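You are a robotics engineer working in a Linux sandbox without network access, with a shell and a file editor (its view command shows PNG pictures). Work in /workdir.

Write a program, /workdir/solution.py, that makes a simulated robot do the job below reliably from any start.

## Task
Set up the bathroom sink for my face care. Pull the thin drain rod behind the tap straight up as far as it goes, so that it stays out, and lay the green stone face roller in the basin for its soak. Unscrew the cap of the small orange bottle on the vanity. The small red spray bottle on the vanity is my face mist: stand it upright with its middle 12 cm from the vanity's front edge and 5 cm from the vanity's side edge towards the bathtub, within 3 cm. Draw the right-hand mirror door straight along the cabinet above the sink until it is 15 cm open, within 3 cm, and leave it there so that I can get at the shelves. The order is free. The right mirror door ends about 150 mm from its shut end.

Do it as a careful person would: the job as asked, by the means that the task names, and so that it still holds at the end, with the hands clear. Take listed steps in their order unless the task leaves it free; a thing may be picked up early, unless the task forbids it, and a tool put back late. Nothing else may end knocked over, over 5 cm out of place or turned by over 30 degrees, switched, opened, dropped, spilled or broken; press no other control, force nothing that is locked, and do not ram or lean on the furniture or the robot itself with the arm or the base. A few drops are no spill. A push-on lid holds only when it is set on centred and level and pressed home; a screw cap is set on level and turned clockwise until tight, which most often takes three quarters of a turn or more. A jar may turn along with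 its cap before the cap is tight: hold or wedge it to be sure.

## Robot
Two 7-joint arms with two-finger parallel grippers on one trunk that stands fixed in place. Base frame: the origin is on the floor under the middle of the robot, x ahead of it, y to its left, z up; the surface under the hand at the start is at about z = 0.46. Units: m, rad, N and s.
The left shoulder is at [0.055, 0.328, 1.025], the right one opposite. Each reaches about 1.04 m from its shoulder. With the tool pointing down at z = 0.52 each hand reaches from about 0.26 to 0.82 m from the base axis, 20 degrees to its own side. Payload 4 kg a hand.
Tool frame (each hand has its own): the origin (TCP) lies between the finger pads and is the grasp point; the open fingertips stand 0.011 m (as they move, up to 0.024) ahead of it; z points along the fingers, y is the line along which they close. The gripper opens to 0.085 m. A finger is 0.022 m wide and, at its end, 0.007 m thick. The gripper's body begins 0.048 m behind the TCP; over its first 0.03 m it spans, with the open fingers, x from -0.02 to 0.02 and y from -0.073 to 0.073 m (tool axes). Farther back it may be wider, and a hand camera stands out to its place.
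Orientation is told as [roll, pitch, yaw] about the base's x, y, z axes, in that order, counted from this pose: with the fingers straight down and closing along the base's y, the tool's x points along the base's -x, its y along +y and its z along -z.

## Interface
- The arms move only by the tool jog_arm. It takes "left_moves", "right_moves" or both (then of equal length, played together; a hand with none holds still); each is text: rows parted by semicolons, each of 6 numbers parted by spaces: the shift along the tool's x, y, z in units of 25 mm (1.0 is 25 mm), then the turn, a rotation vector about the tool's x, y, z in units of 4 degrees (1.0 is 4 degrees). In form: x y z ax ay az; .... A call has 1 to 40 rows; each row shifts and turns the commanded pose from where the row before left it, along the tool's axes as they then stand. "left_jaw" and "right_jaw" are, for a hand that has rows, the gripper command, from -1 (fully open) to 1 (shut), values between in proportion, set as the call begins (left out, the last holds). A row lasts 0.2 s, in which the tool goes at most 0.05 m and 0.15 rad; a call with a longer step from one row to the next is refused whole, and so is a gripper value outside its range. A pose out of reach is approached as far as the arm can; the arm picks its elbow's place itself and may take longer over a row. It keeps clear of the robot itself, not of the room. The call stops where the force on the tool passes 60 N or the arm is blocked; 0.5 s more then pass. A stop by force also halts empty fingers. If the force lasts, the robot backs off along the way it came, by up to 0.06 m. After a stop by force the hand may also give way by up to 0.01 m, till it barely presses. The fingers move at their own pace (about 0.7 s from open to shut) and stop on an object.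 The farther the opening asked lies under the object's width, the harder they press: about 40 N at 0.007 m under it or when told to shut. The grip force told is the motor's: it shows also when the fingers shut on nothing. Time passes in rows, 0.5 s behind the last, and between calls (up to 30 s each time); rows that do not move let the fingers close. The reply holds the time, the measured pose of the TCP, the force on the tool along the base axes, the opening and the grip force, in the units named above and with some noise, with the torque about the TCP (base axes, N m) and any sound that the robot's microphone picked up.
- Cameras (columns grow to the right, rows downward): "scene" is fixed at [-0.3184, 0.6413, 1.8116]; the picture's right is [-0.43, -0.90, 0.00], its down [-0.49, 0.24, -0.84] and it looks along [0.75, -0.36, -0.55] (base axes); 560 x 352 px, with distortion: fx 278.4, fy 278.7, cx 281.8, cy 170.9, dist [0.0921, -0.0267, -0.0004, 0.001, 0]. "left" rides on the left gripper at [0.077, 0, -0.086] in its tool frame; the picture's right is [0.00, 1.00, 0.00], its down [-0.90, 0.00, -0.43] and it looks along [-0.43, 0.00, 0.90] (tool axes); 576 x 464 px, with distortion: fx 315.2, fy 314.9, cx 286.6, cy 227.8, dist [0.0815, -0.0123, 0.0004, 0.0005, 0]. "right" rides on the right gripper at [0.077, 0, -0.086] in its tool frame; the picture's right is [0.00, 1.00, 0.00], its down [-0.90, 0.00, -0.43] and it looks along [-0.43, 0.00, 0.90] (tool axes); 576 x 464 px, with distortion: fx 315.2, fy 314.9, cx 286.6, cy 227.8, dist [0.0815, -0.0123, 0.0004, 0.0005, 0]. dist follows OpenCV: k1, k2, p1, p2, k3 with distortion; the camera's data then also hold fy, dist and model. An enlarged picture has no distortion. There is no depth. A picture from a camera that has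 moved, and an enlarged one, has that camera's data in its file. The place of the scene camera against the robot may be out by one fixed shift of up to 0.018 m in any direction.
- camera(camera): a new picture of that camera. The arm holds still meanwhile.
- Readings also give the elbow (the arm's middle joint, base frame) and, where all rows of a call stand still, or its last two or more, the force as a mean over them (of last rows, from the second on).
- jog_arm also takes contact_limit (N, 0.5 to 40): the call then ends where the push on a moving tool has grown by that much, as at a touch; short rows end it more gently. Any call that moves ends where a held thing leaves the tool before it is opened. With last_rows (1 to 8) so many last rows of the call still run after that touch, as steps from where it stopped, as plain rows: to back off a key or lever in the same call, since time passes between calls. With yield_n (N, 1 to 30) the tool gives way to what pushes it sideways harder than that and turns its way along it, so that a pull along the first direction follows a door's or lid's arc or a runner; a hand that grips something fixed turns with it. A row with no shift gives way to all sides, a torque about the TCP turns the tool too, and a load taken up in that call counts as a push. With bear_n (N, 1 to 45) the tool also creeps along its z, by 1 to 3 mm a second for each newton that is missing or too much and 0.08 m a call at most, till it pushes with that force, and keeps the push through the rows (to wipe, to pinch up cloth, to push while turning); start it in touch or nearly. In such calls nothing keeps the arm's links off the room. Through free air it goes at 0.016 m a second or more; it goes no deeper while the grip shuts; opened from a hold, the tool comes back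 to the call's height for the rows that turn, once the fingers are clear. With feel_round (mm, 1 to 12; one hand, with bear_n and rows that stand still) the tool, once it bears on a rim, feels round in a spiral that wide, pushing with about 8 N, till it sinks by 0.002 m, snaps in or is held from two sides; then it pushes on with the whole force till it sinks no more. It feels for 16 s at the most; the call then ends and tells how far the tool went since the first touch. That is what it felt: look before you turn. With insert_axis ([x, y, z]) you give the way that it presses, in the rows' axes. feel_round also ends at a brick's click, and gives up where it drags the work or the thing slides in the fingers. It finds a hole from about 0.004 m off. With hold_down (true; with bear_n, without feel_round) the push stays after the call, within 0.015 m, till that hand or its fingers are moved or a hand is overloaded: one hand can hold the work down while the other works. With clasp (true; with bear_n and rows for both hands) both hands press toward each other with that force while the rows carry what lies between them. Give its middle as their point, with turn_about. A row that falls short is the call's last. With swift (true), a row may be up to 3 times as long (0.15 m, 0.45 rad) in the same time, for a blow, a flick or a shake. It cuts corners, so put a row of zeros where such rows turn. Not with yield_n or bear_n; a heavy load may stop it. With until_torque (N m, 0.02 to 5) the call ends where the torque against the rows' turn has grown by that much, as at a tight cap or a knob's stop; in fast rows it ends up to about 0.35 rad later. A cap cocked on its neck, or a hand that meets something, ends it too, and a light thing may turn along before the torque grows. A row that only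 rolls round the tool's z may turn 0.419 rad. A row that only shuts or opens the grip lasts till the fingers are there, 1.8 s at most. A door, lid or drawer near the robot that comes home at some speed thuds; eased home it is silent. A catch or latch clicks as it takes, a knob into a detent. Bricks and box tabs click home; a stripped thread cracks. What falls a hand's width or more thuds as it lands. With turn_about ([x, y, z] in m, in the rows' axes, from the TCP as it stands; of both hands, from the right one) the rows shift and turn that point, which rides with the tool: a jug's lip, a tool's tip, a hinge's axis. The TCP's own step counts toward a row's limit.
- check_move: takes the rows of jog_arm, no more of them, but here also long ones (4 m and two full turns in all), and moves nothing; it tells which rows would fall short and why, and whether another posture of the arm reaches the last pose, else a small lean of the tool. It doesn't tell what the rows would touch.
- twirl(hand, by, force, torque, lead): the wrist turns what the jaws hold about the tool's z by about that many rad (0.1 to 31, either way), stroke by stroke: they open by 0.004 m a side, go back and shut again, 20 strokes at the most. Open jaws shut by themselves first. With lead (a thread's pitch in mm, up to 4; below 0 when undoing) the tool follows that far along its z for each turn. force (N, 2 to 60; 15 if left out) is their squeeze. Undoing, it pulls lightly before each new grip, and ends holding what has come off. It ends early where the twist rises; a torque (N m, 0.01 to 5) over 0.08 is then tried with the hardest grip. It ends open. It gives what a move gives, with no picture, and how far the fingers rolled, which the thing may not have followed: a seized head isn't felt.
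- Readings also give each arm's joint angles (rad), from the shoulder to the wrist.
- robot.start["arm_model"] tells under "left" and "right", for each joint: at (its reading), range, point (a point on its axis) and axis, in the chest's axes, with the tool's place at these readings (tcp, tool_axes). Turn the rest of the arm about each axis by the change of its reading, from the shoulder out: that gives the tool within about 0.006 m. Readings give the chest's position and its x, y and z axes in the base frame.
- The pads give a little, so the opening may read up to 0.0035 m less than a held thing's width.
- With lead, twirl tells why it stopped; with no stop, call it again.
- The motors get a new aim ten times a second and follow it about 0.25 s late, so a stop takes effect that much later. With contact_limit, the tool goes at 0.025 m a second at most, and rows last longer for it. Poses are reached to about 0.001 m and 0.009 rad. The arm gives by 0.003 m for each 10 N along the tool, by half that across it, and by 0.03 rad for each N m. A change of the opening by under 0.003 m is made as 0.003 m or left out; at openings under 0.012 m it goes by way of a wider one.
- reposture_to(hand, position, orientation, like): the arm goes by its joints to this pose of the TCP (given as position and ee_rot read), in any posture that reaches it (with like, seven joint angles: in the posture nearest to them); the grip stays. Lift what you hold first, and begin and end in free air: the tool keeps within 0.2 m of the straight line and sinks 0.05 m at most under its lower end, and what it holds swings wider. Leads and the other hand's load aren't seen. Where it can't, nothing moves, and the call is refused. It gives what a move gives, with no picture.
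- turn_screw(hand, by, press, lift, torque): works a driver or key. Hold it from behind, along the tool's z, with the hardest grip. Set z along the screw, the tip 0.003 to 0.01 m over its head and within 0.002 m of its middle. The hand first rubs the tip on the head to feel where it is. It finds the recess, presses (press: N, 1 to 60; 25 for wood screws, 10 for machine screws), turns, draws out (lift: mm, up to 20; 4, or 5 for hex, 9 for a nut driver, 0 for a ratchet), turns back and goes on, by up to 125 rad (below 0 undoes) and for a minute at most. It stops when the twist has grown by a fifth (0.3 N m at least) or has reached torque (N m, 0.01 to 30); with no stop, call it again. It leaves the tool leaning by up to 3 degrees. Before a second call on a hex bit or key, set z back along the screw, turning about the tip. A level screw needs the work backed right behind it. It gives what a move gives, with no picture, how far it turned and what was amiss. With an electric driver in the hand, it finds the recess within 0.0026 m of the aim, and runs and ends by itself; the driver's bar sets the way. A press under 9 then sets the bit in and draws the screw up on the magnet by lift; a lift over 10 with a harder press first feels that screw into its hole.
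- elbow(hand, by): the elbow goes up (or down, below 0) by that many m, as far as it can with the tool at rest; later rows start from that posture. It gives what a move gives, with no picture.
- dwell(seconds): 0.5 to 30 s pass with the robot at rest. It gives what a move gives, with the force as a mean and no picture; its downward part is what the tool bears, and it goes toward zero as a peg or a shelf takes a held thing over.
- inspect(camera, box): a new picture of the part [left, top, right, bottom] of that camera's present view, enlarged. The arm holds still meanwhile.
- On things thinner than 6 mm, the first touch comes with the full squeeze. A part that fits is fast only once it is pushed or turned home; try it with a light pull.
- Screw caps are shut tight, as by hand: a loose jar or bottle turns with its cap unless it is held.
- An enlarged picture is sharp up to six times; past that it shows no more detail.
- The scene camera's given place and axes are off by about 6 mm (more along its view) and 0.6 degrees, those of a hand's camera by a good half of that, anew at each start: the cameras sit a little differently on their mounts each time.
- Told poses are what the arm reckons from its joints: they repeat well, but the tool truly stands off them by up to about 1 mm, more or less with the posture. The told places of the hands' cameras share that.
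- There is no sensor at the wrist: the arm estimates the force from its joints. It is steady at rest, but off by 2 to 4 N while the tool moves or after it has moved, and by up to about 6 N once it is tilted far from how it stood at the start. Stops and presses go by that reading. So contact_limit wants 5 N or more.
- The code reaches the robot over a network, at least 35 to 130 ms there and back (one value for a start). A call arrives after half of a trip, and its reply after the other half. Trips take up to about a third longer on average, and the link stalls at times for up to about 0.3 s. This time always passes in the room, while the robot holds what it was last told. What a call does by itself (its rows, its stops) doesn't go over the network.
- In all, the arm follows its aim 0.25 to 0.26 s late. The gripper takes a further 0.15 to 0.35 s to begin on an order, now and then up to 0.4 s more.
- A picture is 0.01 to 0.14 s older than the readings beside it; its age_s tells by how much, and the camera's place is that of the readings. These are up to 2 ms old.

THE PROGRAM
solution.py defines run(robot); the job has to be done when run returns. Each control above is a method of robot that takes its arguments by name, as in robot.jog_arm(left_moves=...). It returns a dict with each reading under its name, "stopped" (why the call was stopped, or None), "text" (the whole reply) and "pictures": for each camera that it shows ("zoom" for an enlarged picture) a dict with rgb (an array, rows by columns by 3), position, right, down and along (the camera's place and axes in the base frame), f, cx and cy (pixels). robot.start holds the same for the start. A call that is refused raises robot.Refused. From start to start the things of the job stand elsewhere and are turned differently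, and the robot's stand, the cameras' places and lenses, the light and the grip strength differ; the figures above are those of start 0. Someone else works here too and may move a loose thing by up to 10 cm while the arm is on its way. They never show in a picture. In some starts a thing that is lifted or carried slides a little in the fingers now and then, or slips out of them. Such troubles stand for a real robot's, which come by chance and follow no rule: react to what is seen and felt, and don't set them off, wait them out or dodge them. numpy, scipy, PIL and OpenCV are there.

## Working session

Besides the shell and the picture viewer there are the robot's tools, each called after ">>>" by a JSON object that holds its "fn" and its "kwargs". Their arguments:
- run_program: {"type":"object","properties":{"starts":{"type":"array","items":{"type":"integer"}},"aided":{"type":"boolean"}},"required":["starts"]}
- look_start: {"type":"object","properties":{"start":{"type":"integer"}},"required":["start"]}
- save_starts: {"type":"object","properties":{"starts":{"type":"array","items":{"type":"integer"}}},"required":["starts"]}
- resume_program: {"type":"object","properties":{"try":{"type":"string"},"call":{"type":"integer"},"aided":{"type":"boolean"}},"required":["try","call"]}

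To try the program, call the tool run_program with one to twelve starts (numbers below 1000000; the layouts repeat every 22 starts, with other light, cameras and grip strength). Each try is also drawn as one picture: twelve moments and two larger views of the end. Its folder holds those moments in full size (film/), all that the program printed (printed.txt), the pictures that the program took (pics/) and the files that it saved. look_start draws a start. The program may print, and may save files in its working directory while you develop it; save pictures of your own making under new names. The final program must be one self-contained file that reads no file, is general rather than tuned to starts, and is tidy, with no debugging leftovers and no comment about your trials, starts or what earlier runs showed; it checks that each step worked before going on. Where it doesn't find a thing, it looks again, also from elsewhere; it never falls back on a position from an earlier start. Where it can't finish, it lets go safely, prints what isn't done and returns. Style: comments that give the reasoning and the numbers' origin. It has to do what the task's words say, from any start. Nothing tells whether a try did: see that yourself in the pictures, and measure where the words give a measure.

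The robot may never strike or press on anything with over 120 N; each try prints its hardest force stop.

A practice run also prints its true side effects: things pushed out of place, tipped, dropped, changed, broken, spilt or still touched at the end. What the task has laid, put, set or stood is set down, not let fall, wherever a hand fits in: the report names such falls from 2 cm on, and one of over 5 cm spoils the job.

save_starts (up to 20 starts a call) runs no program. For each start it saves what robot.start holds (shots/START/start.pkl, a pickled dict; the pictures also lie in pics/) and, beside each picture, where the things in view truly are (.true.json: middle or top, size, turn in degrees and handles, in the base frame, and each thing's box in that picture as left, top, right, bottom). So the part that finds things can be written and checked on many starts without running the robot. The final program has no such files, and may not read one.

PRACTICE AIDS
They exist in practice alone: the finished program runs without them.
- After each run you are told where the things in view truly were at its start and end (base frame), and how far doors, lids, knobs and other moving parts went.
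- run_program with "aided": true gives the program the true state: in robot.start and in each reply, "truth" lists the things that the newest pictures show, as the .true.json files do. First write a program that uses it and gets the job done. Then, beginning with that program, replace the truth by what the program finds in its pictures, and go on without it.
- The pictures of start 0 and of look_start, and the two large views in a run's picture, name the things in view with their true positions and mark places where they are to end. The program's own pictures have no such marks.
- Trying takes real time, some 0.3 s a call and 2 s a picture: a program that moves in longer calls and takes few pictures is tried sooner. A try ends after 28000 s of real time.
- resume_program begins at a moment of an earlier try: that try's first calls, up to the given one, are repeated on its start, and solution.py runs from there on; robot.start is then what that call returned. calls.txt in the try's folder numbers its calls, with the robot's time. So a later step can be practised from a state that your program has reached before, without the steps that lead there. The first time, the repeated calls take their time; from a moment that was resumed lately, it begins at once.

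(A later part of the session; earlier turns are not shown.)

```bash
cd /workdir && cat src/d_plan.py src/e_move.py
```

```text
# -------------------------------------------------------------- planning ----

FULL_OPENING = 0.085
CAMERA_IN_TOOL = np.array([0.077, 0.0, -0.086])
CAMERA_DIP = 25.5       # degrees by which a hand camera looks towards its fingers
FREE_MARGIN = 0.025     # clearance on the way from one piece of work to the next
JOINT_MARGIN = 0.12     # kept from the joints' ends, where the arm leaves its line
ELBOW_LEAN = 0.9        # reposture_to finds a posture only with the elbow so near its highest
LINK_SLACK = 0.02       # added to the links' radii: the arm picks its elbow's place
# Spheres on the upper arm and on the forearm: share of the link's length, radius.
UPPER_ARM = np.array([(0.0, 0.065), (0.25, 0.055), (0.5, 0.05), (0.75, 0.055), (1.0, 0.07)])
FOREARM = np.array([(0.25, 0.055), (0.5, 0.045), (0.75, 0.045), (1.0, 0.055)])
LINKS = len(UPPER_ARM) + len(FOREARM)
PADS = slice(LINKS, LINKS + 12)     # the hand's first spheres are its finger pads
SAFE_HEIGHT = TOP + 0.13            # above the small things, wherever they stand


def tip_lead(width):
    """How far the fingertips stand ahead of the TCP: they swing on 0.057 m links."""
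    return np.sqrt(0.0571 ** 2 - (width / 2 - 0.0049) ** 2) - 0.032


def hand_spheres(width):
    """Spheres (x, y, z, radius; tool frame) that fill out a hand, from its side views."""
    tip, face = tip_lead(width), width / 2
    knuckle = np.array([0.0, 0.052 + 0.06 * width, -0.068 - 0.15 * width, 0.015])
    heel = np.array([0.0, face + 0.018, tip - 0.049, 0.015])
    finger = [(x, face + 0.0035, tip - 0.004, 0.004) for x in (-0.007, 0.007)]
    finger += [(x, face + 0.007, tip - back, 0.0075) for x in (-0.004, 0.004)
               for back in (0.013, 0.028)]
    finger += [(x, 0.7 * face + 0.011, tip - 0.062, 0.009) for x in (-0.012, 0.012)]
    finger += [heel, (heel + knuckle) / 2, knuckle,
               (0.0, 0.018, -0.071, 0.023),         # palm
               (-0.044, 0.008, -0.095, 0.012),      # connector box
               (0.06, 0.03, -0.153, 0.018)]         # the wrist's sensor bar
    middle = [(0.0, 0.0, -0.069, 0.022), (0.06, 0.0, -0.153, 0.018),
              (0.083, 0.0, -0.1, 0.018), (0.055, 0.0, -0.113, 0.01)]        # camera, its stalk
    middle += [(0.0, 0.0, -back, 0.04) for back in (0.125, 0.155, 0.185, 0.22, 0.255)]
    pairs = np.array(finger)[:, None] * [(1, 1, 1, 1), (1, -1, 1, 1)]
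    return np.vstack([pairs.reshape(-1, 4), middle])


class Arm:
    """Kinematics of one arm for many postures at once, in the frame of `root`."""

    def __init__(self, model, root):
        self.root = root
        self.rest = np.array(model["at"])
        self.low, self.high = np.array(model["range"]).T
        self.points = np.array(model["point"])
        self.axes = np.array(model["axis"])
        self.axes /= np.linalg.norm(self.axes, axis=1, keepdims=True)
        self.crosses = np.cross(np.eye(3), self.axes[:, None])
        tool_axes = Rotation.from_matrix(np.transpose(model["tool_axes"])).as_matrix()
        self.tool = pose(model["tcp"], tool_axes)

    @property
    def shoulder(self):
        return moved(self.root, self.points[1])

    def forward(self, joints):
        """The tool's poses, and a point on each joint's axis with that axis."""
        angles = (np.atleast_2d(joints) - self.rest)[..., None, None]
        turns = (np.eye(3) + np.sin(angles) * self.crosses
                 + (1 - np.cos(angles)) * (self.crosses @ self.crosses))
        turn, shift = self.root[None, :3, :3], self.root[None, :3, 3]
        points, axes = np.empty((2, len(angles), 7, 3))
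        for k in range(7):
            points[:, k], axes[:, k] = turn @ self.points[k] + shift, turn @ self.axes[k]
            turn = turn @ turns[:, k]
            shift = points[:, k] - turn @ self.points[k]
        motion = np.tile(np.eye(4), (len(angles), 1, 1))
        motion[:, :3, :3], motion[:, :3, 3] = turn, shift
        return motion @ self.tool, points, axes

    def follow(self, joints, targets, rounds, damping=1e-4):
        """Go to the targets by least joint motion, which is how the real arm moves.

        Returns the postures and whether each has arrived.
        """
        for remaining in range(rounds, -1, -1):
            tools, points, axes = self.forward(joints)
            shift, turn = gap_between(tools, targets)
            miss = np.concatenate([shift, 0.3 * turn], axis=1)      # 0.3 m: wrist to TCP
            if not remaining:
                return joints, np.linalg.norm(miss, axis=1) < 0.002
            rates = np.concatenate([np.cross(axes, tools[:, None, :3, 3] - points), 0.3 * axes], 2)
            gram = np.swapaxes(rates, 1, 2) @ rates + damping * np.eye(6)
            step = (rates @ np.linalg.solve(gram, miss[..., None]))[..., 0]
            joints = joints + step / np.maximum(1, np.abs(step).max(axis=1, keepdims=True) / 0.6)

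    def solve(self, targets, rng, tries):
        """Postures for the targets from random beginnings, and each one's target."""
        wrists = targets[:, :3, 3] - 0.31 * targets[:, :3, 2]
        span = np.linalg.norm(wrists - self.shoulder, axis=1)
        # The links are 0.42 and 0.314 m long and the elbow bends by 2.53 at most.
        index = np.repeat(np.flatnonzero((span > 0.25) & (span < 0.735)), tries)
        joints = rng.uniform(self.low, self.high, (len(index), 7))
        if not len(index):
            return joints, index
        joints[:, 3] = 1.5
        joints, _ = self.follow(joints, targets[index], 12, damping=3e-3)
        joints, arrived = self.follow(joints, targets[index], 4)
        joints = (joints + np.pi) % (2 * np.pi) - np.pi
        good = (arrived & (self.joint_room(joints) > JOINT_MARGIN)
                & (self.elbow_lean(joints) < ELBOW_LEAN))
        return joints[good], index[good]

    def elbow_lean(self, joints):
        """The elbow's angle from the top of its circle round the line from shoulder to wrist."""
        points = self.forward(joints)[1]
        line = points[:, 5] - points[:, 1]
        actual, highest = np.cross(line, points[:, 3] - points[:, 1]), np.cross(line, UP)
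        return np.arctan2(np.linalg.norm(np.cross(actual, highest), axis=1),
                          (actual * highest).sum(axis=1))

    def joint_room(self, joints):
        """How far the postures are from a joint's end or from the stretched arm."""
        room = np.minimum(joints - self.low, self.high - joints).min(axis=-1)
        return np.minimum(room, joints[..., 3] - 0.3)

    def spheres(self, joints, width):
        """Middles and radii of the spheres that fill out arm and hand."""
        tools, points, _ = self.forward(joints)
        shoulder, elbow, wrist = (points[:, k, None] for k in (1, 3, 5))
        hand = hand_spheres(width)
        middles = np.concatenate([
            shoulder + UPPER_ARM[:, :1] * (elbow - shoulder),
            elbow + FOREARM[:, :1] * (wrist - elbow),
            hand[:, :3] @ np.swapaxes(tools[:, :3, :3], 1, 2) + tools[:, None, :3, 3]], axis=1)
        return middles, np.concatenate([UPPER_ARM[:, 1], FOREARM[:, 1], hand[:, 3]])


def sphere_gaps(middles, others, other_radii):
    """Each middle's distance from the nearest of the other spheres."""
    squares = ((middles ** 2).sum(-1)[..., None] + (others ** 2).sum(-1)[..., None, :]
               - 2 * middles @ np.swapaxes(others, -1, -2))
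    return (np.sqrt(np.maximum(squares, 0)) - other_radii).min(axis=-1)


# A way to do a piece of work: the postures at the script's first and last pose.
Choice = namedtuple("Choice", "cost hand first last script legs")


def cheapest_first(choices):
    return sorted(choices, key=lambda choice: choice.cost)


class Planner:
    """Picks postures and ways that keep an arm clear of the room and of the robot."""

    def __init__(self, start):
        self.chest = pose(start["chest position"], np.transpose(start["chest axes"]))
        self.arms = {hand: Arm(start["arm_model"][hand], self.chest) for hand in HANDS}
        self.frame = np.eye(4)
        self.things = {}        # name of a loose thing -> its cylinders
        self.stands = {}        # hand -> its arm's joints and its opening
        self.rng = np.random.default_rng(0)

    def set_frame(self, frame):
        self.frame = frame
        for arm in self.arms.values():
            arm.root = np.linalg.inv(frame) @ self.chest

    def room_distance(self, points, ignore=()):
        """Distance of points from all in the room but the names in ignore."""
        boxes = [box for name, box in ROOM_BOXES.items() if name not in ignore]
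        cylinders = list(ROOM_CYLINDERS.values())
        cylinders += [part for name, parts in self.things.items() if name not in ignore
                      for part in parts]
        points = np.asarray(points, np.float32)
        distance = np.minimum(box_distances(points, np.float32(boxes)).min(axis=-1),
                              cylinder_distances(points, np.float32(cylinders)).min(axis=-1))
        return distance if "vanity" in ignore else np.minimum(distance, vanity_distance(points))

    def clearance(self, hand, joints, width, touch=(), ignore=()):
        """The least gap between the arm and anything else, for each posture.

        The finger pads may come near what touch names; what ignore names is left out.
        """
        arm, upper, wrist = self.arms[hand], slice(len(UPPER_ARM)), slice(LINKS - 1, None)
        middles, radii = arm.spheres(joints, width)
        gaps = self.room_distance(middles, ignore)
        if touch:
            gaps[:, PADS] = self.room_distance(middles[:, PADS], ignore + touch)
        other = other_hand(hand)
        gaps = np.minimum.reduce([
            gaps, box_distances(moved(self.frame, middles), BODY_BOXES).min(axis=-1),
            sphere_gaps(middles, *self.arms[other].spheres(*self.stands[other]))])
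        # The hand can fold back on its own upper arm and on the post under the shoulder.
        post = np.array([(*arm.shoulder[:2], 0.06, 0.0, arm.shoulder[2])])
        gaps[:, wrist] = np.minimum.reduce([
            gaps[:, wrist], cylinder_distances(middles[:, wrist], post)[..., 0],
            sphere_gaps(middles[:, wrist], middles[:, upper], radii[upper])])
        gaps[:, :LINKS] -= LINK_SLACK
        return (gaps - radii)[:, 1:].min(axis=1)        # the shoulder can't move

    def play(self, hand, firsts, scripts, costs, legs, least):
        """Play scripts (rows of poses) from postures; returns those that stay clear as choices.

        legs gives clearance()'s opening, touch and ignore from each pose to the next.
        Tight gaps and joints near their ends add to the costs.
        """
        arm, joints, kept = self.arms[hand], firsts, np.arange(len(firsts))
        clear, room = np.full((2, len(firsts)), np.inf)
        for k, leg in enumerate(legs):
            if not len(kept):
                break
            for between in straight_way(scripts[:, k], scripts[:, k + 1], 0.015, 0.15):
                after, arrived = arm.follow(joints, between[kept], 2)
                clear = np.minimum(clear, self.clearance(hand, after, *leg))
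                room = np.minimum(room, arm.joint_room(after))
                # A leap of a joint in one step means that the way passes a singularity.
                good = (arrived & (clear > least) & (room > JOINT_MARGIN)
                        & (np.abs(after - joints).max(axis=1) < 0.3))
                joints, kept, clear, room = after[good], kept[good], clear[good], room[good]
                if not len(kept):
                    break
        tight = 2 * ramp(clear, least + 0.012, least) + 2 * ramp(room, 0.4, JOINT_MARGIN)
        return [Choice(costs[k] + extra, hand, firsts[k], last, scripts[k], legs)
                for k, extra, last in zip(kept, tight, joints)]

    def rank(self, hand, options, legs, least=0.002):
        """Rank options, each a script of poses and a cost, for one hand.

        Returns the choices that stay clear, the cheapest first.  Joint travel and a
        leaning elbow add to the cost.
        """
        if not options:
            return []
        arm, (now, _) = self.arms[hand], self.stands[hand]
        scripts = np.array([script for script, _ in options])
        joints, index = arm.solve(scripts[:, 0], self.rng,
                                  int(np.clip(6000 // len(options), 24, 200)))
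        # Of postures that are nearly alike, one is enough.
        _, unique = np.unique(np.column_stack([index, np.round(joints / 0.7)]), axis=0,
                              return_index=True)
        joints, index = joints[unique], index[unique]
        travel = np.abs(joints - now)
        costs = (np.array([cost for _, cost in options])[index] + ramp(arm.elbow_lean(joints), 0.5, 1.3)
                 + 0.1 * travel.max(axis=1, initial=0) + 0.03 * travel.sum(axis=1))
        order, ranked = np.argsort(costs), []
        for batch in (order[k:k + 400] for k in range(0, len(order), 400)):
            # The costs only rise from batch to batch, so a cheap choice can't be beaten.
            if ranked and ranked[0].cost < costs[batch[0]]:
                break
            batch = batch[self.clearance(hand, joints[batch], legs[0][0]) > 0.01]
            ranked = cheapest_first(ranked + self.play(
                hand, joints[batch], scripts[index[batch]], costs[batch], legs, least))
        return ranked

    def rank_from_here(self, hand, options, legs, least=0.002):
        """Like rank, for scripts that go on from the arm's present posture."""
        if not options:
            return []
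        now, _ = self.stands[hand]
        here = self.arms[hand].forward(now)[0][0]
        return cheapest_first(self.play(
            hand, np.tile(now, (len(options), 1)), np.array([[here, *script] for script, _ in options]),
            np.array([cost for _, cost in options]), legs, least))

    def find_way(self, hand, goal, width):
        """Postures that lead clear of everything to the goal (RRT-connect), or None."""
        arm, (start, _) = self.arms[hand], self.stands[hand]
        ends = np.array([start, goal])

        def margins(joints):
            """The clearance, the TCP's distance from the loose things' layer, the elbow's room."""
            layer = np.array([(FRONT, BACK, RACK_SIDE, TUB_SIDE, 0.0, SAFE_HEIGHT)])
            return np.column_stack([self.clearance(hand, joints, width),
                                    box_distances(arm.forward(joints)[0][:, :3, 3], layer),
                                    ELBOW_LEAN + 0.1 - arm.elbow_lean(joints)])

        at_ends = margins(ends) - [0.003, 0.01, 0.1]

        def clear_part(a, b):
            """The last posture that can be reached going straight from a to b."""
            way = np.linspace(a, b, 2 + int(np.abs(b - a).sum() / 0.06))
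            # Near its ends the way may be as tight as they are.
            away = np.linalg.norm(way[:, None] - ends, axis=2)[..., None]
            needed = at_ends + away * [0.04, 0.08, 0.2]
            blocked = (margins(way) < np.minimum(needed.min(axis=1), FREE_MARGIN)).any(axis=1)
            return way[max(blocked.argmax() - 2, 0)] if blocked.any() else b

        def grow(tree, target):
            """Add the way from the tree's nearest posture towards the target."""
            near = min(tree, key=lambda way: np.abs(way[-1] - target).sum())
            tree.append(near + [clear_part(near[-1], target)])
            return tree[-1]

        trees, way = ([[start]], [[goal]]), None
        if clear_part(start, goal) is goal:
            return [goal]
        for attempt in range(1200):
            side = attempt % 2
            target = start + self.rng.random() * (goal - start)
            target = target + self.rng.normal(0, 0.4 + attempt / 400, 7)
            here = grow(trees[side], np.clip(target, arm.low + 0.2, arm.high - 0.2))
            there = grow(trees[1 - side], here[-1])
            if there[-1] is here[-1]:
                way = (here + there[-2::-1])[::-1 if side else 1]
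                break
        if way is None:
            return None
        for _ in range(40):     # cut corners between points picked along the way
            i, j = sorted(self.rng.choice(len(way) - 1, 2, replace=len(way) < 3))
            a, b = (way[k] + self.rng.random() * (way[k + 1] - way[k]) for k in (i, j))
            if i < j and clear_part(a, b) is b:
                way = way[:i + 1] + [a, b] + way[j + 1:]
        short = [0]
        while short[-1] < len(way) - 1:
            i = short[-1]
            short.append(next(j for j in range(len(way) - 1, i, -1)
                              if j == i + 1 or clear_part(way[i], way[j]) is way[j]))
        return [way[k] for k in short[1:]]


def other_hand(hand):
    return HANDS[1 - HANDS.index(hand)]


# ---------------------------------------------------------------- moving ----

ZERO_TURN = np.diag([-1.0, 1.0, -1.0])      # the tool's axes where ee_rot reads zero
ROW_SHIFT, ROW_TURN = 0.025, np.radians(4)  # the units of jog_arm's rows


def told_angles(tool):
    """Roll, pitch and yaw as ee_rot reads them; sound at a pitch of 90 degrees, too."""
    turn = tool[:3, :3] @ ZERO_TURN
    yaw = np.arctan2(turn[1, 0], turn[0, 0])
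    rest = about_z(-yaw) @ turn
    return np.array([np.arctan2(-rest[1, 2], rest[1, 1]), np.arctan2(-rest[2, 0], rest[0, 0]), yaw])


class Trouble(Exception):
    """A step didn't work out; the message tells what was seen or felt."""


class Hands:
    """Moves the arms to poses in the vanity's frame and keeps the last readings."""

    def __init__(self, robot):
        self.robot = robot
        self.planner = Planner(robot.start)
        self.mounts = {hand: np.zeros(6) for hand in HANDS}
        self.aims = {}      # commanded poses, base frame: the rows count from these
        self.note(robot.start)
        for hand in HANDS:
            self.resync(hand)

    def note(self, reply):
        self.reading = reply
        for hand in HANDS:
            self.planner.stands[hand] = (np.array(reply[f"{hand}_joint angles"]), self.width(hand))
        return reply["stopped"]

    def width(self, hand):
        return self.reading[f"{hand}_grip_width"]

    def force(self, hand):
        return np.array(self.reading[f"{hand}_force"]) @ self.planner.frame[:3, :3]

    def in_base(self, hand):
        turn = Rotation.from_euler("xyz", self.reading[f"{hand}_ee_rot"]).as_matrix()
        return pose(self.reading[f"{hand}_position"], turn @ ZERO_TURN)

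    def tool(self, hand):
        """The tool's measured pose."""
        return np.linalg.inv(self.planner.frame) @ self.in_base(hand)

    def aim(self, hand):
        """The tool's commanded pose."""
        return np.linalg.inv(self.planner.frame) @ self.aims[hand]

    def resync(self, hand):
        self.aims[hand] = self.in_base(hand)

    def look(self, hand):
        """A new picture of a hand's camera."""
        reply = self.robot.camera(camera=hand)
        if DEBUG: self.last_truth = reply.get("truth") or []
        view = View(reply["pictures"][hand])
        view.frame, view.mount = self.planner.frame, self.mounts[hand]
        return view

    def jog(self, hand, targets, speed=0.1, **options):
        """Go straight from pose to pose; returns why the arm stopped early, or None."""
        rows, last = [], self.aims[hand]
        for target in targets:
            # A row lasts 0.2 s and may turn by 0.15.
            for step in straight_way(last, self.planner.frame @ target, speed * 0.2, 0.12):
                shift, turn = gap_between(last, step)
                row = np.r_[shift @ last[:3, :3] / ROW_SHIFT, turn @ last[:3, :3] / ROW_TURN]
                rows.append(" ".join(f"{value:.4f}" for value in row))
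                last = step
        for k in range(0, len(rows), 40):
            stopped = self.note(self.robot.jog_arm(
                **{f"{hand}_moves": "; ".join(rows[k:k + 40])}, **options))
            if stopped:
                self.resync(hand)
                return stopped
        self.aims[hand] = last
        return None

    def line(self, hand, *targets, speed=0.1, **options):
        """Like jog, for ways on which nothing should stop the hand."""
        stopped = self.jog(hand, targets, speed, **options)
        miss = np.linalg.norm(self.tool(hand)[:3, 3] - targets[-1][:3, 3])
        if stopped or miss > 0.008:
            self.resync(hand)
            raise Trouble(f"the {hand} hand ended {miss * 1000:.0f} mm off its aim ({stopped})")

    def grip(self, hand, width):
        """Ask for an opening, wait for the fingers and return the opening they reach."""
        jaw = float(np.clip(1 - 2 * width / FULL_OPENING, -1, 1))
        for rows in (1, 2):
            self.note(self.robot.jog_arm(**{f"{hand}_moves": "; ".join(rows * ["0 0 0 0 0 0"]),
                                            f"{hand}_jaw": jaw}))
        return self.width(hand)

    def take(self, hand, thickness, what):
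        """Shut the fingers on something.  The pads give and so may it, by 0.006 together."""
        width = self.grip(hand, 0.0)
        if DEBUG: print('take', what, hand, width, self.force(hand), self.tool(hand)[:3, 2], self.tool(hand)[:3, 0])
        if not max(thickness - 0.006, thickness * 0.6) < width < thickness + 0.004:
            raise Trouble(f"the fingers shut to {width * 1000:.0f} mm, which isn't the {what}")

    def ease(self, hand):
        """Take the arm's spring off what the hand presses or pulls on, and count anew from there.

        The arm gives by 0.001 a newton at most; lag beyond that is the joints' friction.
        """
        aim, most = self.aim(hand), 0.001 * self.force(hand)
        lag = np.clip(spot_of(self.tool(hand)) - spot_of(aim), most.clip(max=0), most.clip(min=0))
        self.jog(hand, [shifted(aim, lag)], speed=0.05)
        self.aims[hand][:3, 3] = spot_of(self.in_base(hand))

    def raise_elbow(self, hand):
        """Bring an elbow that leans far to the top of its circle, where reposture_to can work from."""
        if self.planner.arms[hand].elbow_lean(self.planner.stands[hand][0]) > 0.6:
            with suppress(self.robot.Refused):
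                self.note(self.robot.elbow(hand=hand, by=0.15))
            self.resync(hand)
            if DEBUG: print('elbow', hand, self.planner.stands[hand][0], self.planner.arms[hand].elbow_lean(self.planner.stands[hand][0]))

    def reposture(self, hand, goal):
        """Go straight in joint space; returns whether the arm kept to that way."""
        start = self.planner.stands[hand][0]
        way = np.linspace(start, goal, 61)
        tools = self.planner.frame @ self.planner.arms[hand].forward(way)[0]
        places, done, longest = tools[:, :3, 3], 0, 1.3
        while done < 60:
            # In pieces, since reposture_to keeps the tool near the straight line.
            end = next(end for end in range(60, done, -1)
                       if np.abs(way[end] - way[done]).max() < longest and np.abs(
                           np.linspace(places[done], places[end], end + 1 - done)
                           - places[done:end + 1]).max() < 0.035)
            try:
                stopped = self.note(self.robot.reposture_to(
                    hand=hand, position=places[end].tolist(),
                    orientation=told_angles(tools[end]).tolist(), like=way[end].tolist()))
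            except self.robot.Refused:
                if DEBUG: import sys; print('   REFUSED', hand, way[done], way[end], sys.exc_info()[1])
                longest = np.abs(way[end] - way[done]).max() / 2
                if longest > 0.15:
                    continue
                # On so short a piece the tool's straight line is as good as the joints'.
                longest = 1.3
                stopped = self.jog(hand, [np.linalg.inv(self.planner.frame) @ tools[end]])
            if stopped:
                self.resync(hand)
                raise Trouble(f"the {hand} arm was stopped on its way ({stopped})")
            if DEBUG and np.abs(self.planner.stands[hand][0] - way[end]).max() > 0.2: print('   REPOSTURE', hand, 'from', way[done], 'like', way[end], 'got', self.planner.stands[hand][0])
            self.aims[hand], done = tools[end], end
            if np.abs(self.planner.stands[hand][0] - way[end]).max() > 0.3:
                return False
        return True

    def travel(self, choices, width):
        """Go to the first pose of the best choice that can be reached, and return that choice."""
        planner = self.planner
        for choice in islice(cycle(cheapest_first(choices)[:4]), 8):
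            hand = choice.hand
            way = planner.find_way(hand, choice.first, max(width, self.width(hand)))
            # The arm ends only near the posture asked for, so the script is tried once more.
            if (way is not None and all(self.reposture(hand, posture) for posture in way)
                    and planner.rank_from_here(hand, [(choice.script[1:], 0.0)], choice.legs, 0.0)):
                if abs(width - self.width(hand)) > 0.003:
                    self.grip(hand, width)
                return choice
            if DEBUG: print('   TRAVEL again', way is None)
        raise Trouble("no clear way leads there" if choices else "no clear posture reaches it")

    def settle(self, hand, target):
        """Go to a pose through free air, and on by what friction leaves the tool short of it."""
        self.line(hand, target, speed=0.05)
        for _ in range(2):
            miss = spot_of(target) - spot_of(self.tool(hand))
            if np.linalg.norm(miss) > 0.001:
                self.jog(hand, [shifted(self.aim(hand), miss)], speed=0.05)

    def lower(self, hand, target):
        """Go down slowly until something bears the hand; returns whether it did.

        The stop takes effect 0.25 s late, which at 0.01 m/s adds some 8 N.
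        """
        return self.jog(hand, [target], speed=0.01, contact_limit=5) is not None
```

```bash
cd /workdir && sed -n 1,360p src/f_job.py
```

```text
# --------------------------------------------------------------- the job ----

MIST_GOAL = np.array([FRONT + 0.12, TUB_SIDE - 0.05, TOP])
DOOR_GOAL = 0.15
GOAL_SLACK = 0.015          # half of what the task allows for the mist and the door
ROLLER_BED = np.array([-0.02, 0.0, BASIN_FLOOR])        # the flat beside the drain
BOTTLE_COLOURS = {"mist": "red", "gel": "orange"}
# Openings with 0.007 to 0.014 to spare on each side; the mist stands 0.018 from the soap.
KNOB_OPENING, HANDLE_OPENING, ROLLER_OPENING = 0.026, 0.04, 0.04
BOTTLE_OPENING, CAP_OPENING = 0.054, 0.04
CARRY_HEIGHT = 0.007        # from so low a bottle that slips out stays standing
CAP_PRESS = 36              # a firm hand's push, well under the arm's stop at 60 N
ALL_HEADINGS = range(-180, 180, 15)


def bottle_grasp(foot, heading, dip, camera_up=True):
    """A grasp on a bottle's straight part, just above its middle of mass.

    The steeper the hand, the more it holds with its fingertips, so that the
    palm stays off the bottle's head.
    """
    axes, steep = aimed(heading, dip, camera_up), np.sin(np.radians(dip))
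    return backed(pose(foot + (0.038 + 0.008 * steep) * UP, axes), 0.008 + 0.005 * steep)


def way_to(grasp, distance=0.06):
    """The two poses from which a hand looks on its way in, and the grasp itself."""
    before = backed(grasp, distance)
    return [shifted(before, max(SAFE_HEIGHT + 0.01 - before[2, 3], 0.02) * UP), before, grasp]


def lie_alike(place, other):
    """Whether two sightings agree, to within what an open hand has to spare."""
    shift, turn = gap_between(place, other)
    return np.linalg.norm(shift) < 0.01 and np.linalg.norm(turn) < 0.15


def off_the_flat(points):
    """0 where a small thing stands safely, 1 at the basin's rim or at an edge of the top."""
    return ramp(basin_radius(points), 1.2, 1.0) + ramp(edge_room(points), 0.03, 0.01)


class Job:
    """The five steps.  Each may be called again after a Trouble and goes on from what it sees."""

    def __init__(self, robot):
        self.robot = robot
        self.hands = Hands(robot)
        self.planner = self.hands.planner
        for hand in HANDS:
            self.hands.raise_elbow(hand)
        self.homes = {hand: joints for hand, (joints, _) in self.planner.stands.items()}
        self.near = None        # the hand whose shoulder is nearer to the basin
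        self.calibration = dict.fromkeys(HANDS, 0.0)    # how well each camera's mount was fitted
        self.places = {}        # loose thing -> a pose on the surface under its middle
        self.loaded = set()     # the hands that hold a loose thing
        self.rod = 0.0          # how far it is out
        self.door = 0.0         # how far it is open
        self.gel_home = None    # where the bottle has to go back to, once it was moved
        self.heads = {"mist": SPRAY_HEAD, "gel": CAP}      # what tops the bottles at present

    # --- looking ---

    def view_from_above(self, spot, distance, headings=ALL_HEADINGS):
        """Let the near hand's camera look down on a spot of the top, as straight as it can."""
        options = []
        for heading, slant in product(headings, (0, 15, 30)):
            along, axes = aimed(heading, 90 - slant)[:, 2], aimed(heading, 90 - slant - CAMERA_DIP)
            camera = np.r_[spot[:2], TOP] - distance * along
            options.append((2 * [pose(camera - axes @ CAMERA_IN_TOOL, axes)], slant / 20))
        choices = self.planner.rank(self.near, options, [(FULL_OPENING,)], least=FREE_MARGIN)
        self.hands.travel(choices, FULL_OPENING)
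        return self.hands.look(self.near)

    def other_headings(self):
        """Headings from which the near hand's fingers hide other things than they do now."""
        now = heading_of(self.hands.tool(self.near)[:3, 2])
        return [heading for heading in ALL_HEADINGS if abs(degrees_between(now, heading)) > 50]

    def locate_vanity(self):
        """Find the vanity roughly in the first pictures, then exactly from above."""
        hands = self.hands
        place, match = find_vanity([View(p) for p in self.robot.start["pictures"].values()])
        if match < 0.35:
            raise Trouble("the vanity doesn't show in the pictures")
        self.planner.set_frame(level_pose(*place))
        hand = self.near = min(HANDS, key=lambda h: np.hypot(*self.planner.arms[h].shoulder[:2]))
        shots, headings = [], ALL_HEADINGS
        # From the last, lowest place both fingers show before the bright top.
        for spot, distance in (((-0.08, -0.13), 0.46), ((-0.05, 0.13), 0.46), ((-0.04, 0.0), 0.36)):
            shots.append((self.view_from_above(spot, distance, headings),
                          hands.in_base(hand), hands.width(hand)))
            headings = self.other_headings()
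        mount, _ = fit_mount(*shots[-1])
        place, mount, share = fit_vanity(shots, place, mount)
        if DEBUG: print('vanity', place, 'mount', mount, 'share', share, 'match', match)
        if share < 0.4:
            raise Trouble("the vanity's edges don't show where they should")
        self.planner.set_frame(level_pose(*place))
        hands.mounts[hand], self.calibration[hand] = mount, 1.0
        for view, _, _ in shots:
            view.frame, view.mount = self.planner.frame, mount
        for name in ("mist", "gel", "roller"):
            self.find(name, [view for view, _, _ in shots])

    def find(self, name, views, anywhere=False):
        """Look for a loose thing in pictures; notes and returns its place, or returns None."""
        around = None if anywhere or name not in self.places else spot_of(self.places[name])
        place = (find_roller(views, TOP, around) if name == "roller"
                 else find_bottle(views, BOTTLE_COLOURS[name], self.heads[name], around))
        if place is not None:
            self.put(name, place)
        if DEBUG: report(self, name, place)
        return place

    def put(self, name, place):
        """Note a loose thing's place, also as something for the arms to keep clear of."""
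        self.places[name] = place
        x, y, foot = spot_of(place)
        if name == "roller":
            parts = [(*moved(place, [along, 0, 0])[:2], 0.018, foot, foot + 0.018)
                     for along in np.linspace(-0.055, 0.055, 5)]
        elif name == "cap":
            parts = [(x, y, CAP_RADIUS, foot, foot + CAP_HEIGHT)]
        else:
            parts = [(x, y, max(radius for radius, _ in part), foot, foot + part[-1][1])
                     for part in (BOTTLE_BODY, self.heads[name])]
        self.planner.things[name] = parts

    def search(self, name):
        """Look for a loose thing from several places, first from near where it was last seen."""
        spots = [(-0.08, -0.15), (-0.05, 0.15), (-0.15, 0.0), (0.03, -0.2), (0.03, 0.2)]
        if name in self.places:
            spots.insert(0, 0.7 * spot_of(self.places[name]))
        self.stow(other_hand(self.near))
        headings = ALL_HEADINGS
        for spot in spots:
            place = self.find(name, [self.view_from_above(spot, 0.4, headings)], anywhere=True)
            if place is not None:
                return place
            headings = self.other_headings()
        raise Trouble(f"the {name} doesn't show standing or lying on the vanity as it should")

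    def close_look(self, hand):
        """A picture by a hand near its work.  The far hand's camera is calibrated on these."""
        view = self.hands.look(hand)
        if self.calibration[hand] < 0.8:
            mount, share = fit_mount(view, self.hands.in_base(hand), self.hands.width(hand))
            if DEBUG: print('mount', hand, mount, share)
            if share > max(self.calibration[hand], 0.55) and (np.abs(mount) < 3 * MOUNT_SPREAD).all():
                view.mount = self.hands.mounts[hand] = mount
                self.calibration[hand] = share
        return view

    def find_bar(self, hand, near, size, sign, reach, what):
        """The y of the rod or the handle before the hand; if need be, look again from aside."""
        hands, here = self.hands, self.hands.aim(hand)
        for aside in (0.0, 0.02, -0.02):
            if aside:
                hands.line(hand, shifted(backed(here, 0.02), aside * SIDEWAYS))
            seen = find_upright_bar(self.close_look(hand), near, size, sign, reach)
            if aside:
                hands.line(hand, here)
            if seen is not None:
                return seen
        raise Trouble(f"the {what} doesn't show")

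    # --- going to and from the work ---

    def stow(self, hand):
        """Take an arm out of the way: the near one high over the top, the other as it began."""
        if hand == self.near:
            self.view_from_above((-0.06, 0.0), 0.48)
        elif np.abs(self.planner.stands[hand][0] - self.homes[hand]).max() > 0.3:
            self.hands.travel([Choice(0.0, hand, self.homes[hand], None, [], [])], FULL_OPENING)

    def close_in(self, name, choice, wary):
        """Go from a choice's first pose to its grasp, with a look before each step.

        Returns the script, set on the thing as seen; or None, with the hand drawn back,
        if the thing has been moved.  Close up the fingers may hide it: only a wary hand
        gives up there for not seeing it.
        """
        hands, hand, script = self.hands, choice.hand, choice.script.copy()
        planned = place = self.places[name]
        way_out = [hands.aim(hand)]
        for step, back in enumerate((0.06, 0.04, 0.02, 0.0, None)):
            far, view = step < 2, self.close_look(hand)
            seen = {other: self.find(other, [view]) for other in list(self.places)
                    if other == name or far and other != "cap"}[name]
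            if seen is None and (far or wary):
                break
            if seen is not None and not lie_alike(seen, planned if far else place):
                break
            if far:
                place = seen
                script[:4] = place @ np.linalg.inv(planned) @ choice.script[:4]
                if not self.planner.rank_from_here(
                        hand, [(script[step + 1:], 0.0)], choice.legs[step:], 0.0):
                    break
            self.put(name, place)
            if back is None:
                hands.settle(hand, script[2])
                return script
            way_out.insert(0, hands.aim(hand))
            if hands.jog(hand, [backed(script[2], back)], contact_limit=15):
                break
        if DEBUG: print('   BACK OUT', name, step, seen is None)
        hands.line(hand, *way_out)
        if seen is None:
            self.search(name)
        return None

    def reach_for(self, name, plan, opening):
        """Bring an open hand round a loose thing, following it if someone moves it.

        plan(place) gives choices whose scripts begin with way_to()'s poses and the lifted
        grasp.  Returns the hand and the script, those four poses set on the thing as seen.
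        """
        for count in range(5):
            place = self.places[name] if name in self.places else self.search(name)
            choice = self.hands.travel(plan(place), opening)
            script = self.close_in(name, choice, wary=not count)
            if script is not None:
                return choice.hand, script
        raise Trouble(f"the {name} isn't found twice in the same place")

    def carry(self, hand, way, beneath, opening):
        """Carry what a hand holds along a way, set it down by touch and let go of it.

        The hand goes down until it feels the touch, at most to the pose beneath.
        """
        hands, width = self.hands, self.hands.width(hand)
        self.loaded.add(hand)
        hands.line(hand, *way, speed=0.08)
        touched = hands.lower(hand, beneath)
        if DEBUG: print('set down', touched, hands.tool(hand)[:3, 3] - beneath[:3, 3], hands.force(hand), hands.width(hand))
        if hands.width(hand) < width - 0.005:
            raise Trouble("it has slipped out of the fingers")
        if not touched:
            raise Trouble("nothing bears it where it should be set down")
        hands.grip(hand, opening)
        self.loaded.discard(hand)

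    def withdraw(self, hand):
        """Draw an open hand back along its fingers and then up, by the clearest way there is."""
        tool = self.hands.aim(hand)
        options = [(way_to(tool, back)[1::-1], abs(back - 0.06))
                   for back in (0.002, 0.03, 0.06, 0.1, 0.14)]
        legs = 2 * [(self.hands.width(hand), ("vanity", "cabinet", "handle", *self.places))]
        choices = (self.planner.rank_from_here(hand, options, legs)
                   or self.planner.rank_from_here(hand, options, legs, least=-0.01))
        # If no way is known to be clear, the one that the hand came by is the best bet.
        self.hands.jog(hand, choices[0].script[1:] if choices else [backed(tool, 0.05)],
                       contact_limit=15)

    def let_go(self):
        """After a trouble: set down what is carried, open the hands and draw them back."""
        hands = self.hands
        for hand in sorted(HANDS, key=lambda hand: -hands.tool(hand)[2, 3]):
            hands.ease(hand)
            if hand in self.loaded and hands.width(hand) > 0.005:
                hands.lower(hand, shifted(hands.aim(hand), -0.14 * UP))
            self.loaded.discard(hand)
            if hands.reading[f"{hand}_grip_force"] > 5:
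                hands.grip(hand, hands.width(hand) + 0.02 if hands.width(hand) > 0.005 else 0.05)
            if (self.planner.clearance(hand, *self.planner.stands[hand]) < FREE_MARGIN
                    or hands.tool(hand)[2, 3] < SAFE_HEIGHT):
                self.withdraw(hand)

    # --- the drain rod ---

    def pull_to_end(self, hand, grasp):
        """Take the knob, lift it till it no longer follows, let go; returns how far it rose."""
        hands = self.hands
        hands.settle(hand, grasp)
        hands.take(hand, KNOB_WIDTH, "knob")
        hands.ease(hand)
        start, rest, stalls = hands.tool(hand)[2, 3], hands.force(hand)[2], 0
        # A step of 0.003 adds 4 N at most, so the end is felt long before the knob slips out.
        # A far stretched arm is softer; there three steps without any rise tell the end.
        for _ in range(20):
            height = hands.tool(hand)[2, 3]
            stopped = hands.jog(hand, [shifted(hands.aim(hand), 0.003 * UP)], speed=0.015)
            rise, pull = hands.tool(hand)[2, 3] - start, rest - hands.force(hand)[2]
            stalls = stalls + 1 if start + rise - height < 0.0007 else 0
            at_end = stalls >= (1 if pull > 10 else 3) and self.rod + rise > ROD_TRAVEL - 0.006
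            if DEBUG: print(f'  ({rise:.4f} {pull:.1f})', end='')
            if at_end or stopped or rise > ROD_TRAVEL + 0.005:
                break
        self.rod = min(self.rod + rise, ROD_TRAVEL)
        # The rod slides under a newton or two, so the pull stays on it till the fingers are off.
        hands.grip(hand, KNOB_OPENING)
        if not at_end:
            raise Trouble("the rod's end wasn't felt")
        return rise

    def pull_rod(self):
        hands, options = self.hands, []
        # The camera stays on the room's side, where it sees the rod before the splash back.
        # The pads are long enough to take the knob however far out it is.
        for heading, dip in product(range(-40, 41, 10), (55, 62, 70, 78)):
            grasp = backed(pose(KNOB, aimed(heading, dip, camera_up=False)), 0.014)
            above = backed(grasp, 0.05)
            options.append(([above, grasp, shifted(grasp, ROD_TRAVEL * UP), shifted(above, 0.07 * UP)],
                            abs(heading) / 100 + abs(dip - 70) / 40))
        choice = hands.travel(self.planner.rank(self.near, options, 3 * [(KNOB_OPENING,)]), KNOB_OPENING)
        hand, (above, grasp, _, clear) = choice.hand, choice.script
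        # The shiny knob takes on the colours around it, but the rod shows as a dark line.
        y = self.find_bar(hand, KNOB - 0.018 * UP, (ROD_WIDTH, 0.012), -1, 0.012, "drain rod")
        grasp = shifted(grasp, (y - KNOB[1]) * SIDEWAYS)
        self.pull_to_end(hand, grasp)
        # A rod that has stayed out can't be lifted again.
        sunk = self.pull_to_end(hand, shifted(grasp, 0.6 * ROD_TRAVEL * UP))
        hands.line(hand, shifted(above, ROD_TRAVEL * UP), clear)
        if sunk > 0.003:
            raise Trouble("the rod sinks back")

    # --- the mirror door ---

    def see_door(self, hand):
        """Note how far the door is open, from the middle part of its pale handle."""
        near = HANDLE + [-HANDLE_DEPTH / 2, self.door, 0.0]
        self.door = self.find_bar(hand, near, (HANDLE_WIDTH, 0.036), 1, 0.02, "door's handle") - HANDLE[1]

    def open_door(self):
        hands, options, expected = self.hands, [], self.door
        for dip, camera_up in product((-20, -12, -4, 4, 12), (True, False)):
            axes = aimed(0, dip, camera_up)
            # The pads' foremost corner stays 0.003 off the glass.
            lead = tip_lead(HANDLE_WIDTH) * axes[:, 2] + [0.011 * abs(axes[0, 0]), 0.0, 0.0]
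            shut = pose(np.r_[MIRROR - 0.003, HANDLE[1:]] - lead, axes)
            grasp, end = shifted(shut, expected * SIDEWAYS), shifted(shut, DOOR_GOAL * SIDEWAYS)
            options.append(([backed(grasp, 0.06), grasp, end, backed(end, 0.06)], abs(dip) / 40))
        legs = 3 * [(HANDLE_OPENING, ("cabinet", "handle"))]
        choice = hands.travel(self.planner.rank(self.near, options, legs), HANDLE_OPENING)
        hand, (before, grasp, _, _) = choice.hand, choice.script
        self.see_door(hand)
        hands.settle(hand, shifted(grasp, (self.door - expected) * SIDEWAYS))
        hands.take(hand, HANDLE_WIDTH, "door's handle")
        # The arm lags by about 1 mm for each newton that the door takes; the readings show that.
        for _ in range(6):
            self.door = hands.tool(hand)[1, 3] - HANDLE[1]
            if DEBUG: print('  door', self.door, hands.force(hand), hands.width(hand))
            if abs(DOOR_GOAL - self.door) < 0.003 or hands.jog(
                    hand, [shifted(hands.aim(hand), (DOOR_GOAL - self.door) * SIDEWAYS)], speed=0.04):
                break
        hands.ease(hand)
        self.door = hands.tool(hand)[1, 3] - HANDLE[1]
        hands.grip(hand, HANDLE_OPENING)
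        hands.line(hand, shifted(before, (self.door - expected) * SIDEWAYS))
        self.see_door(hand)
        if abs(DOOR_GOAL - self.door) > GOAL_SLACK:
            raise Trouble(f"the door stands {self.door * 1000:.0f} mm open")

    # --- the roller ---

    def roller_ways(self, place):
```

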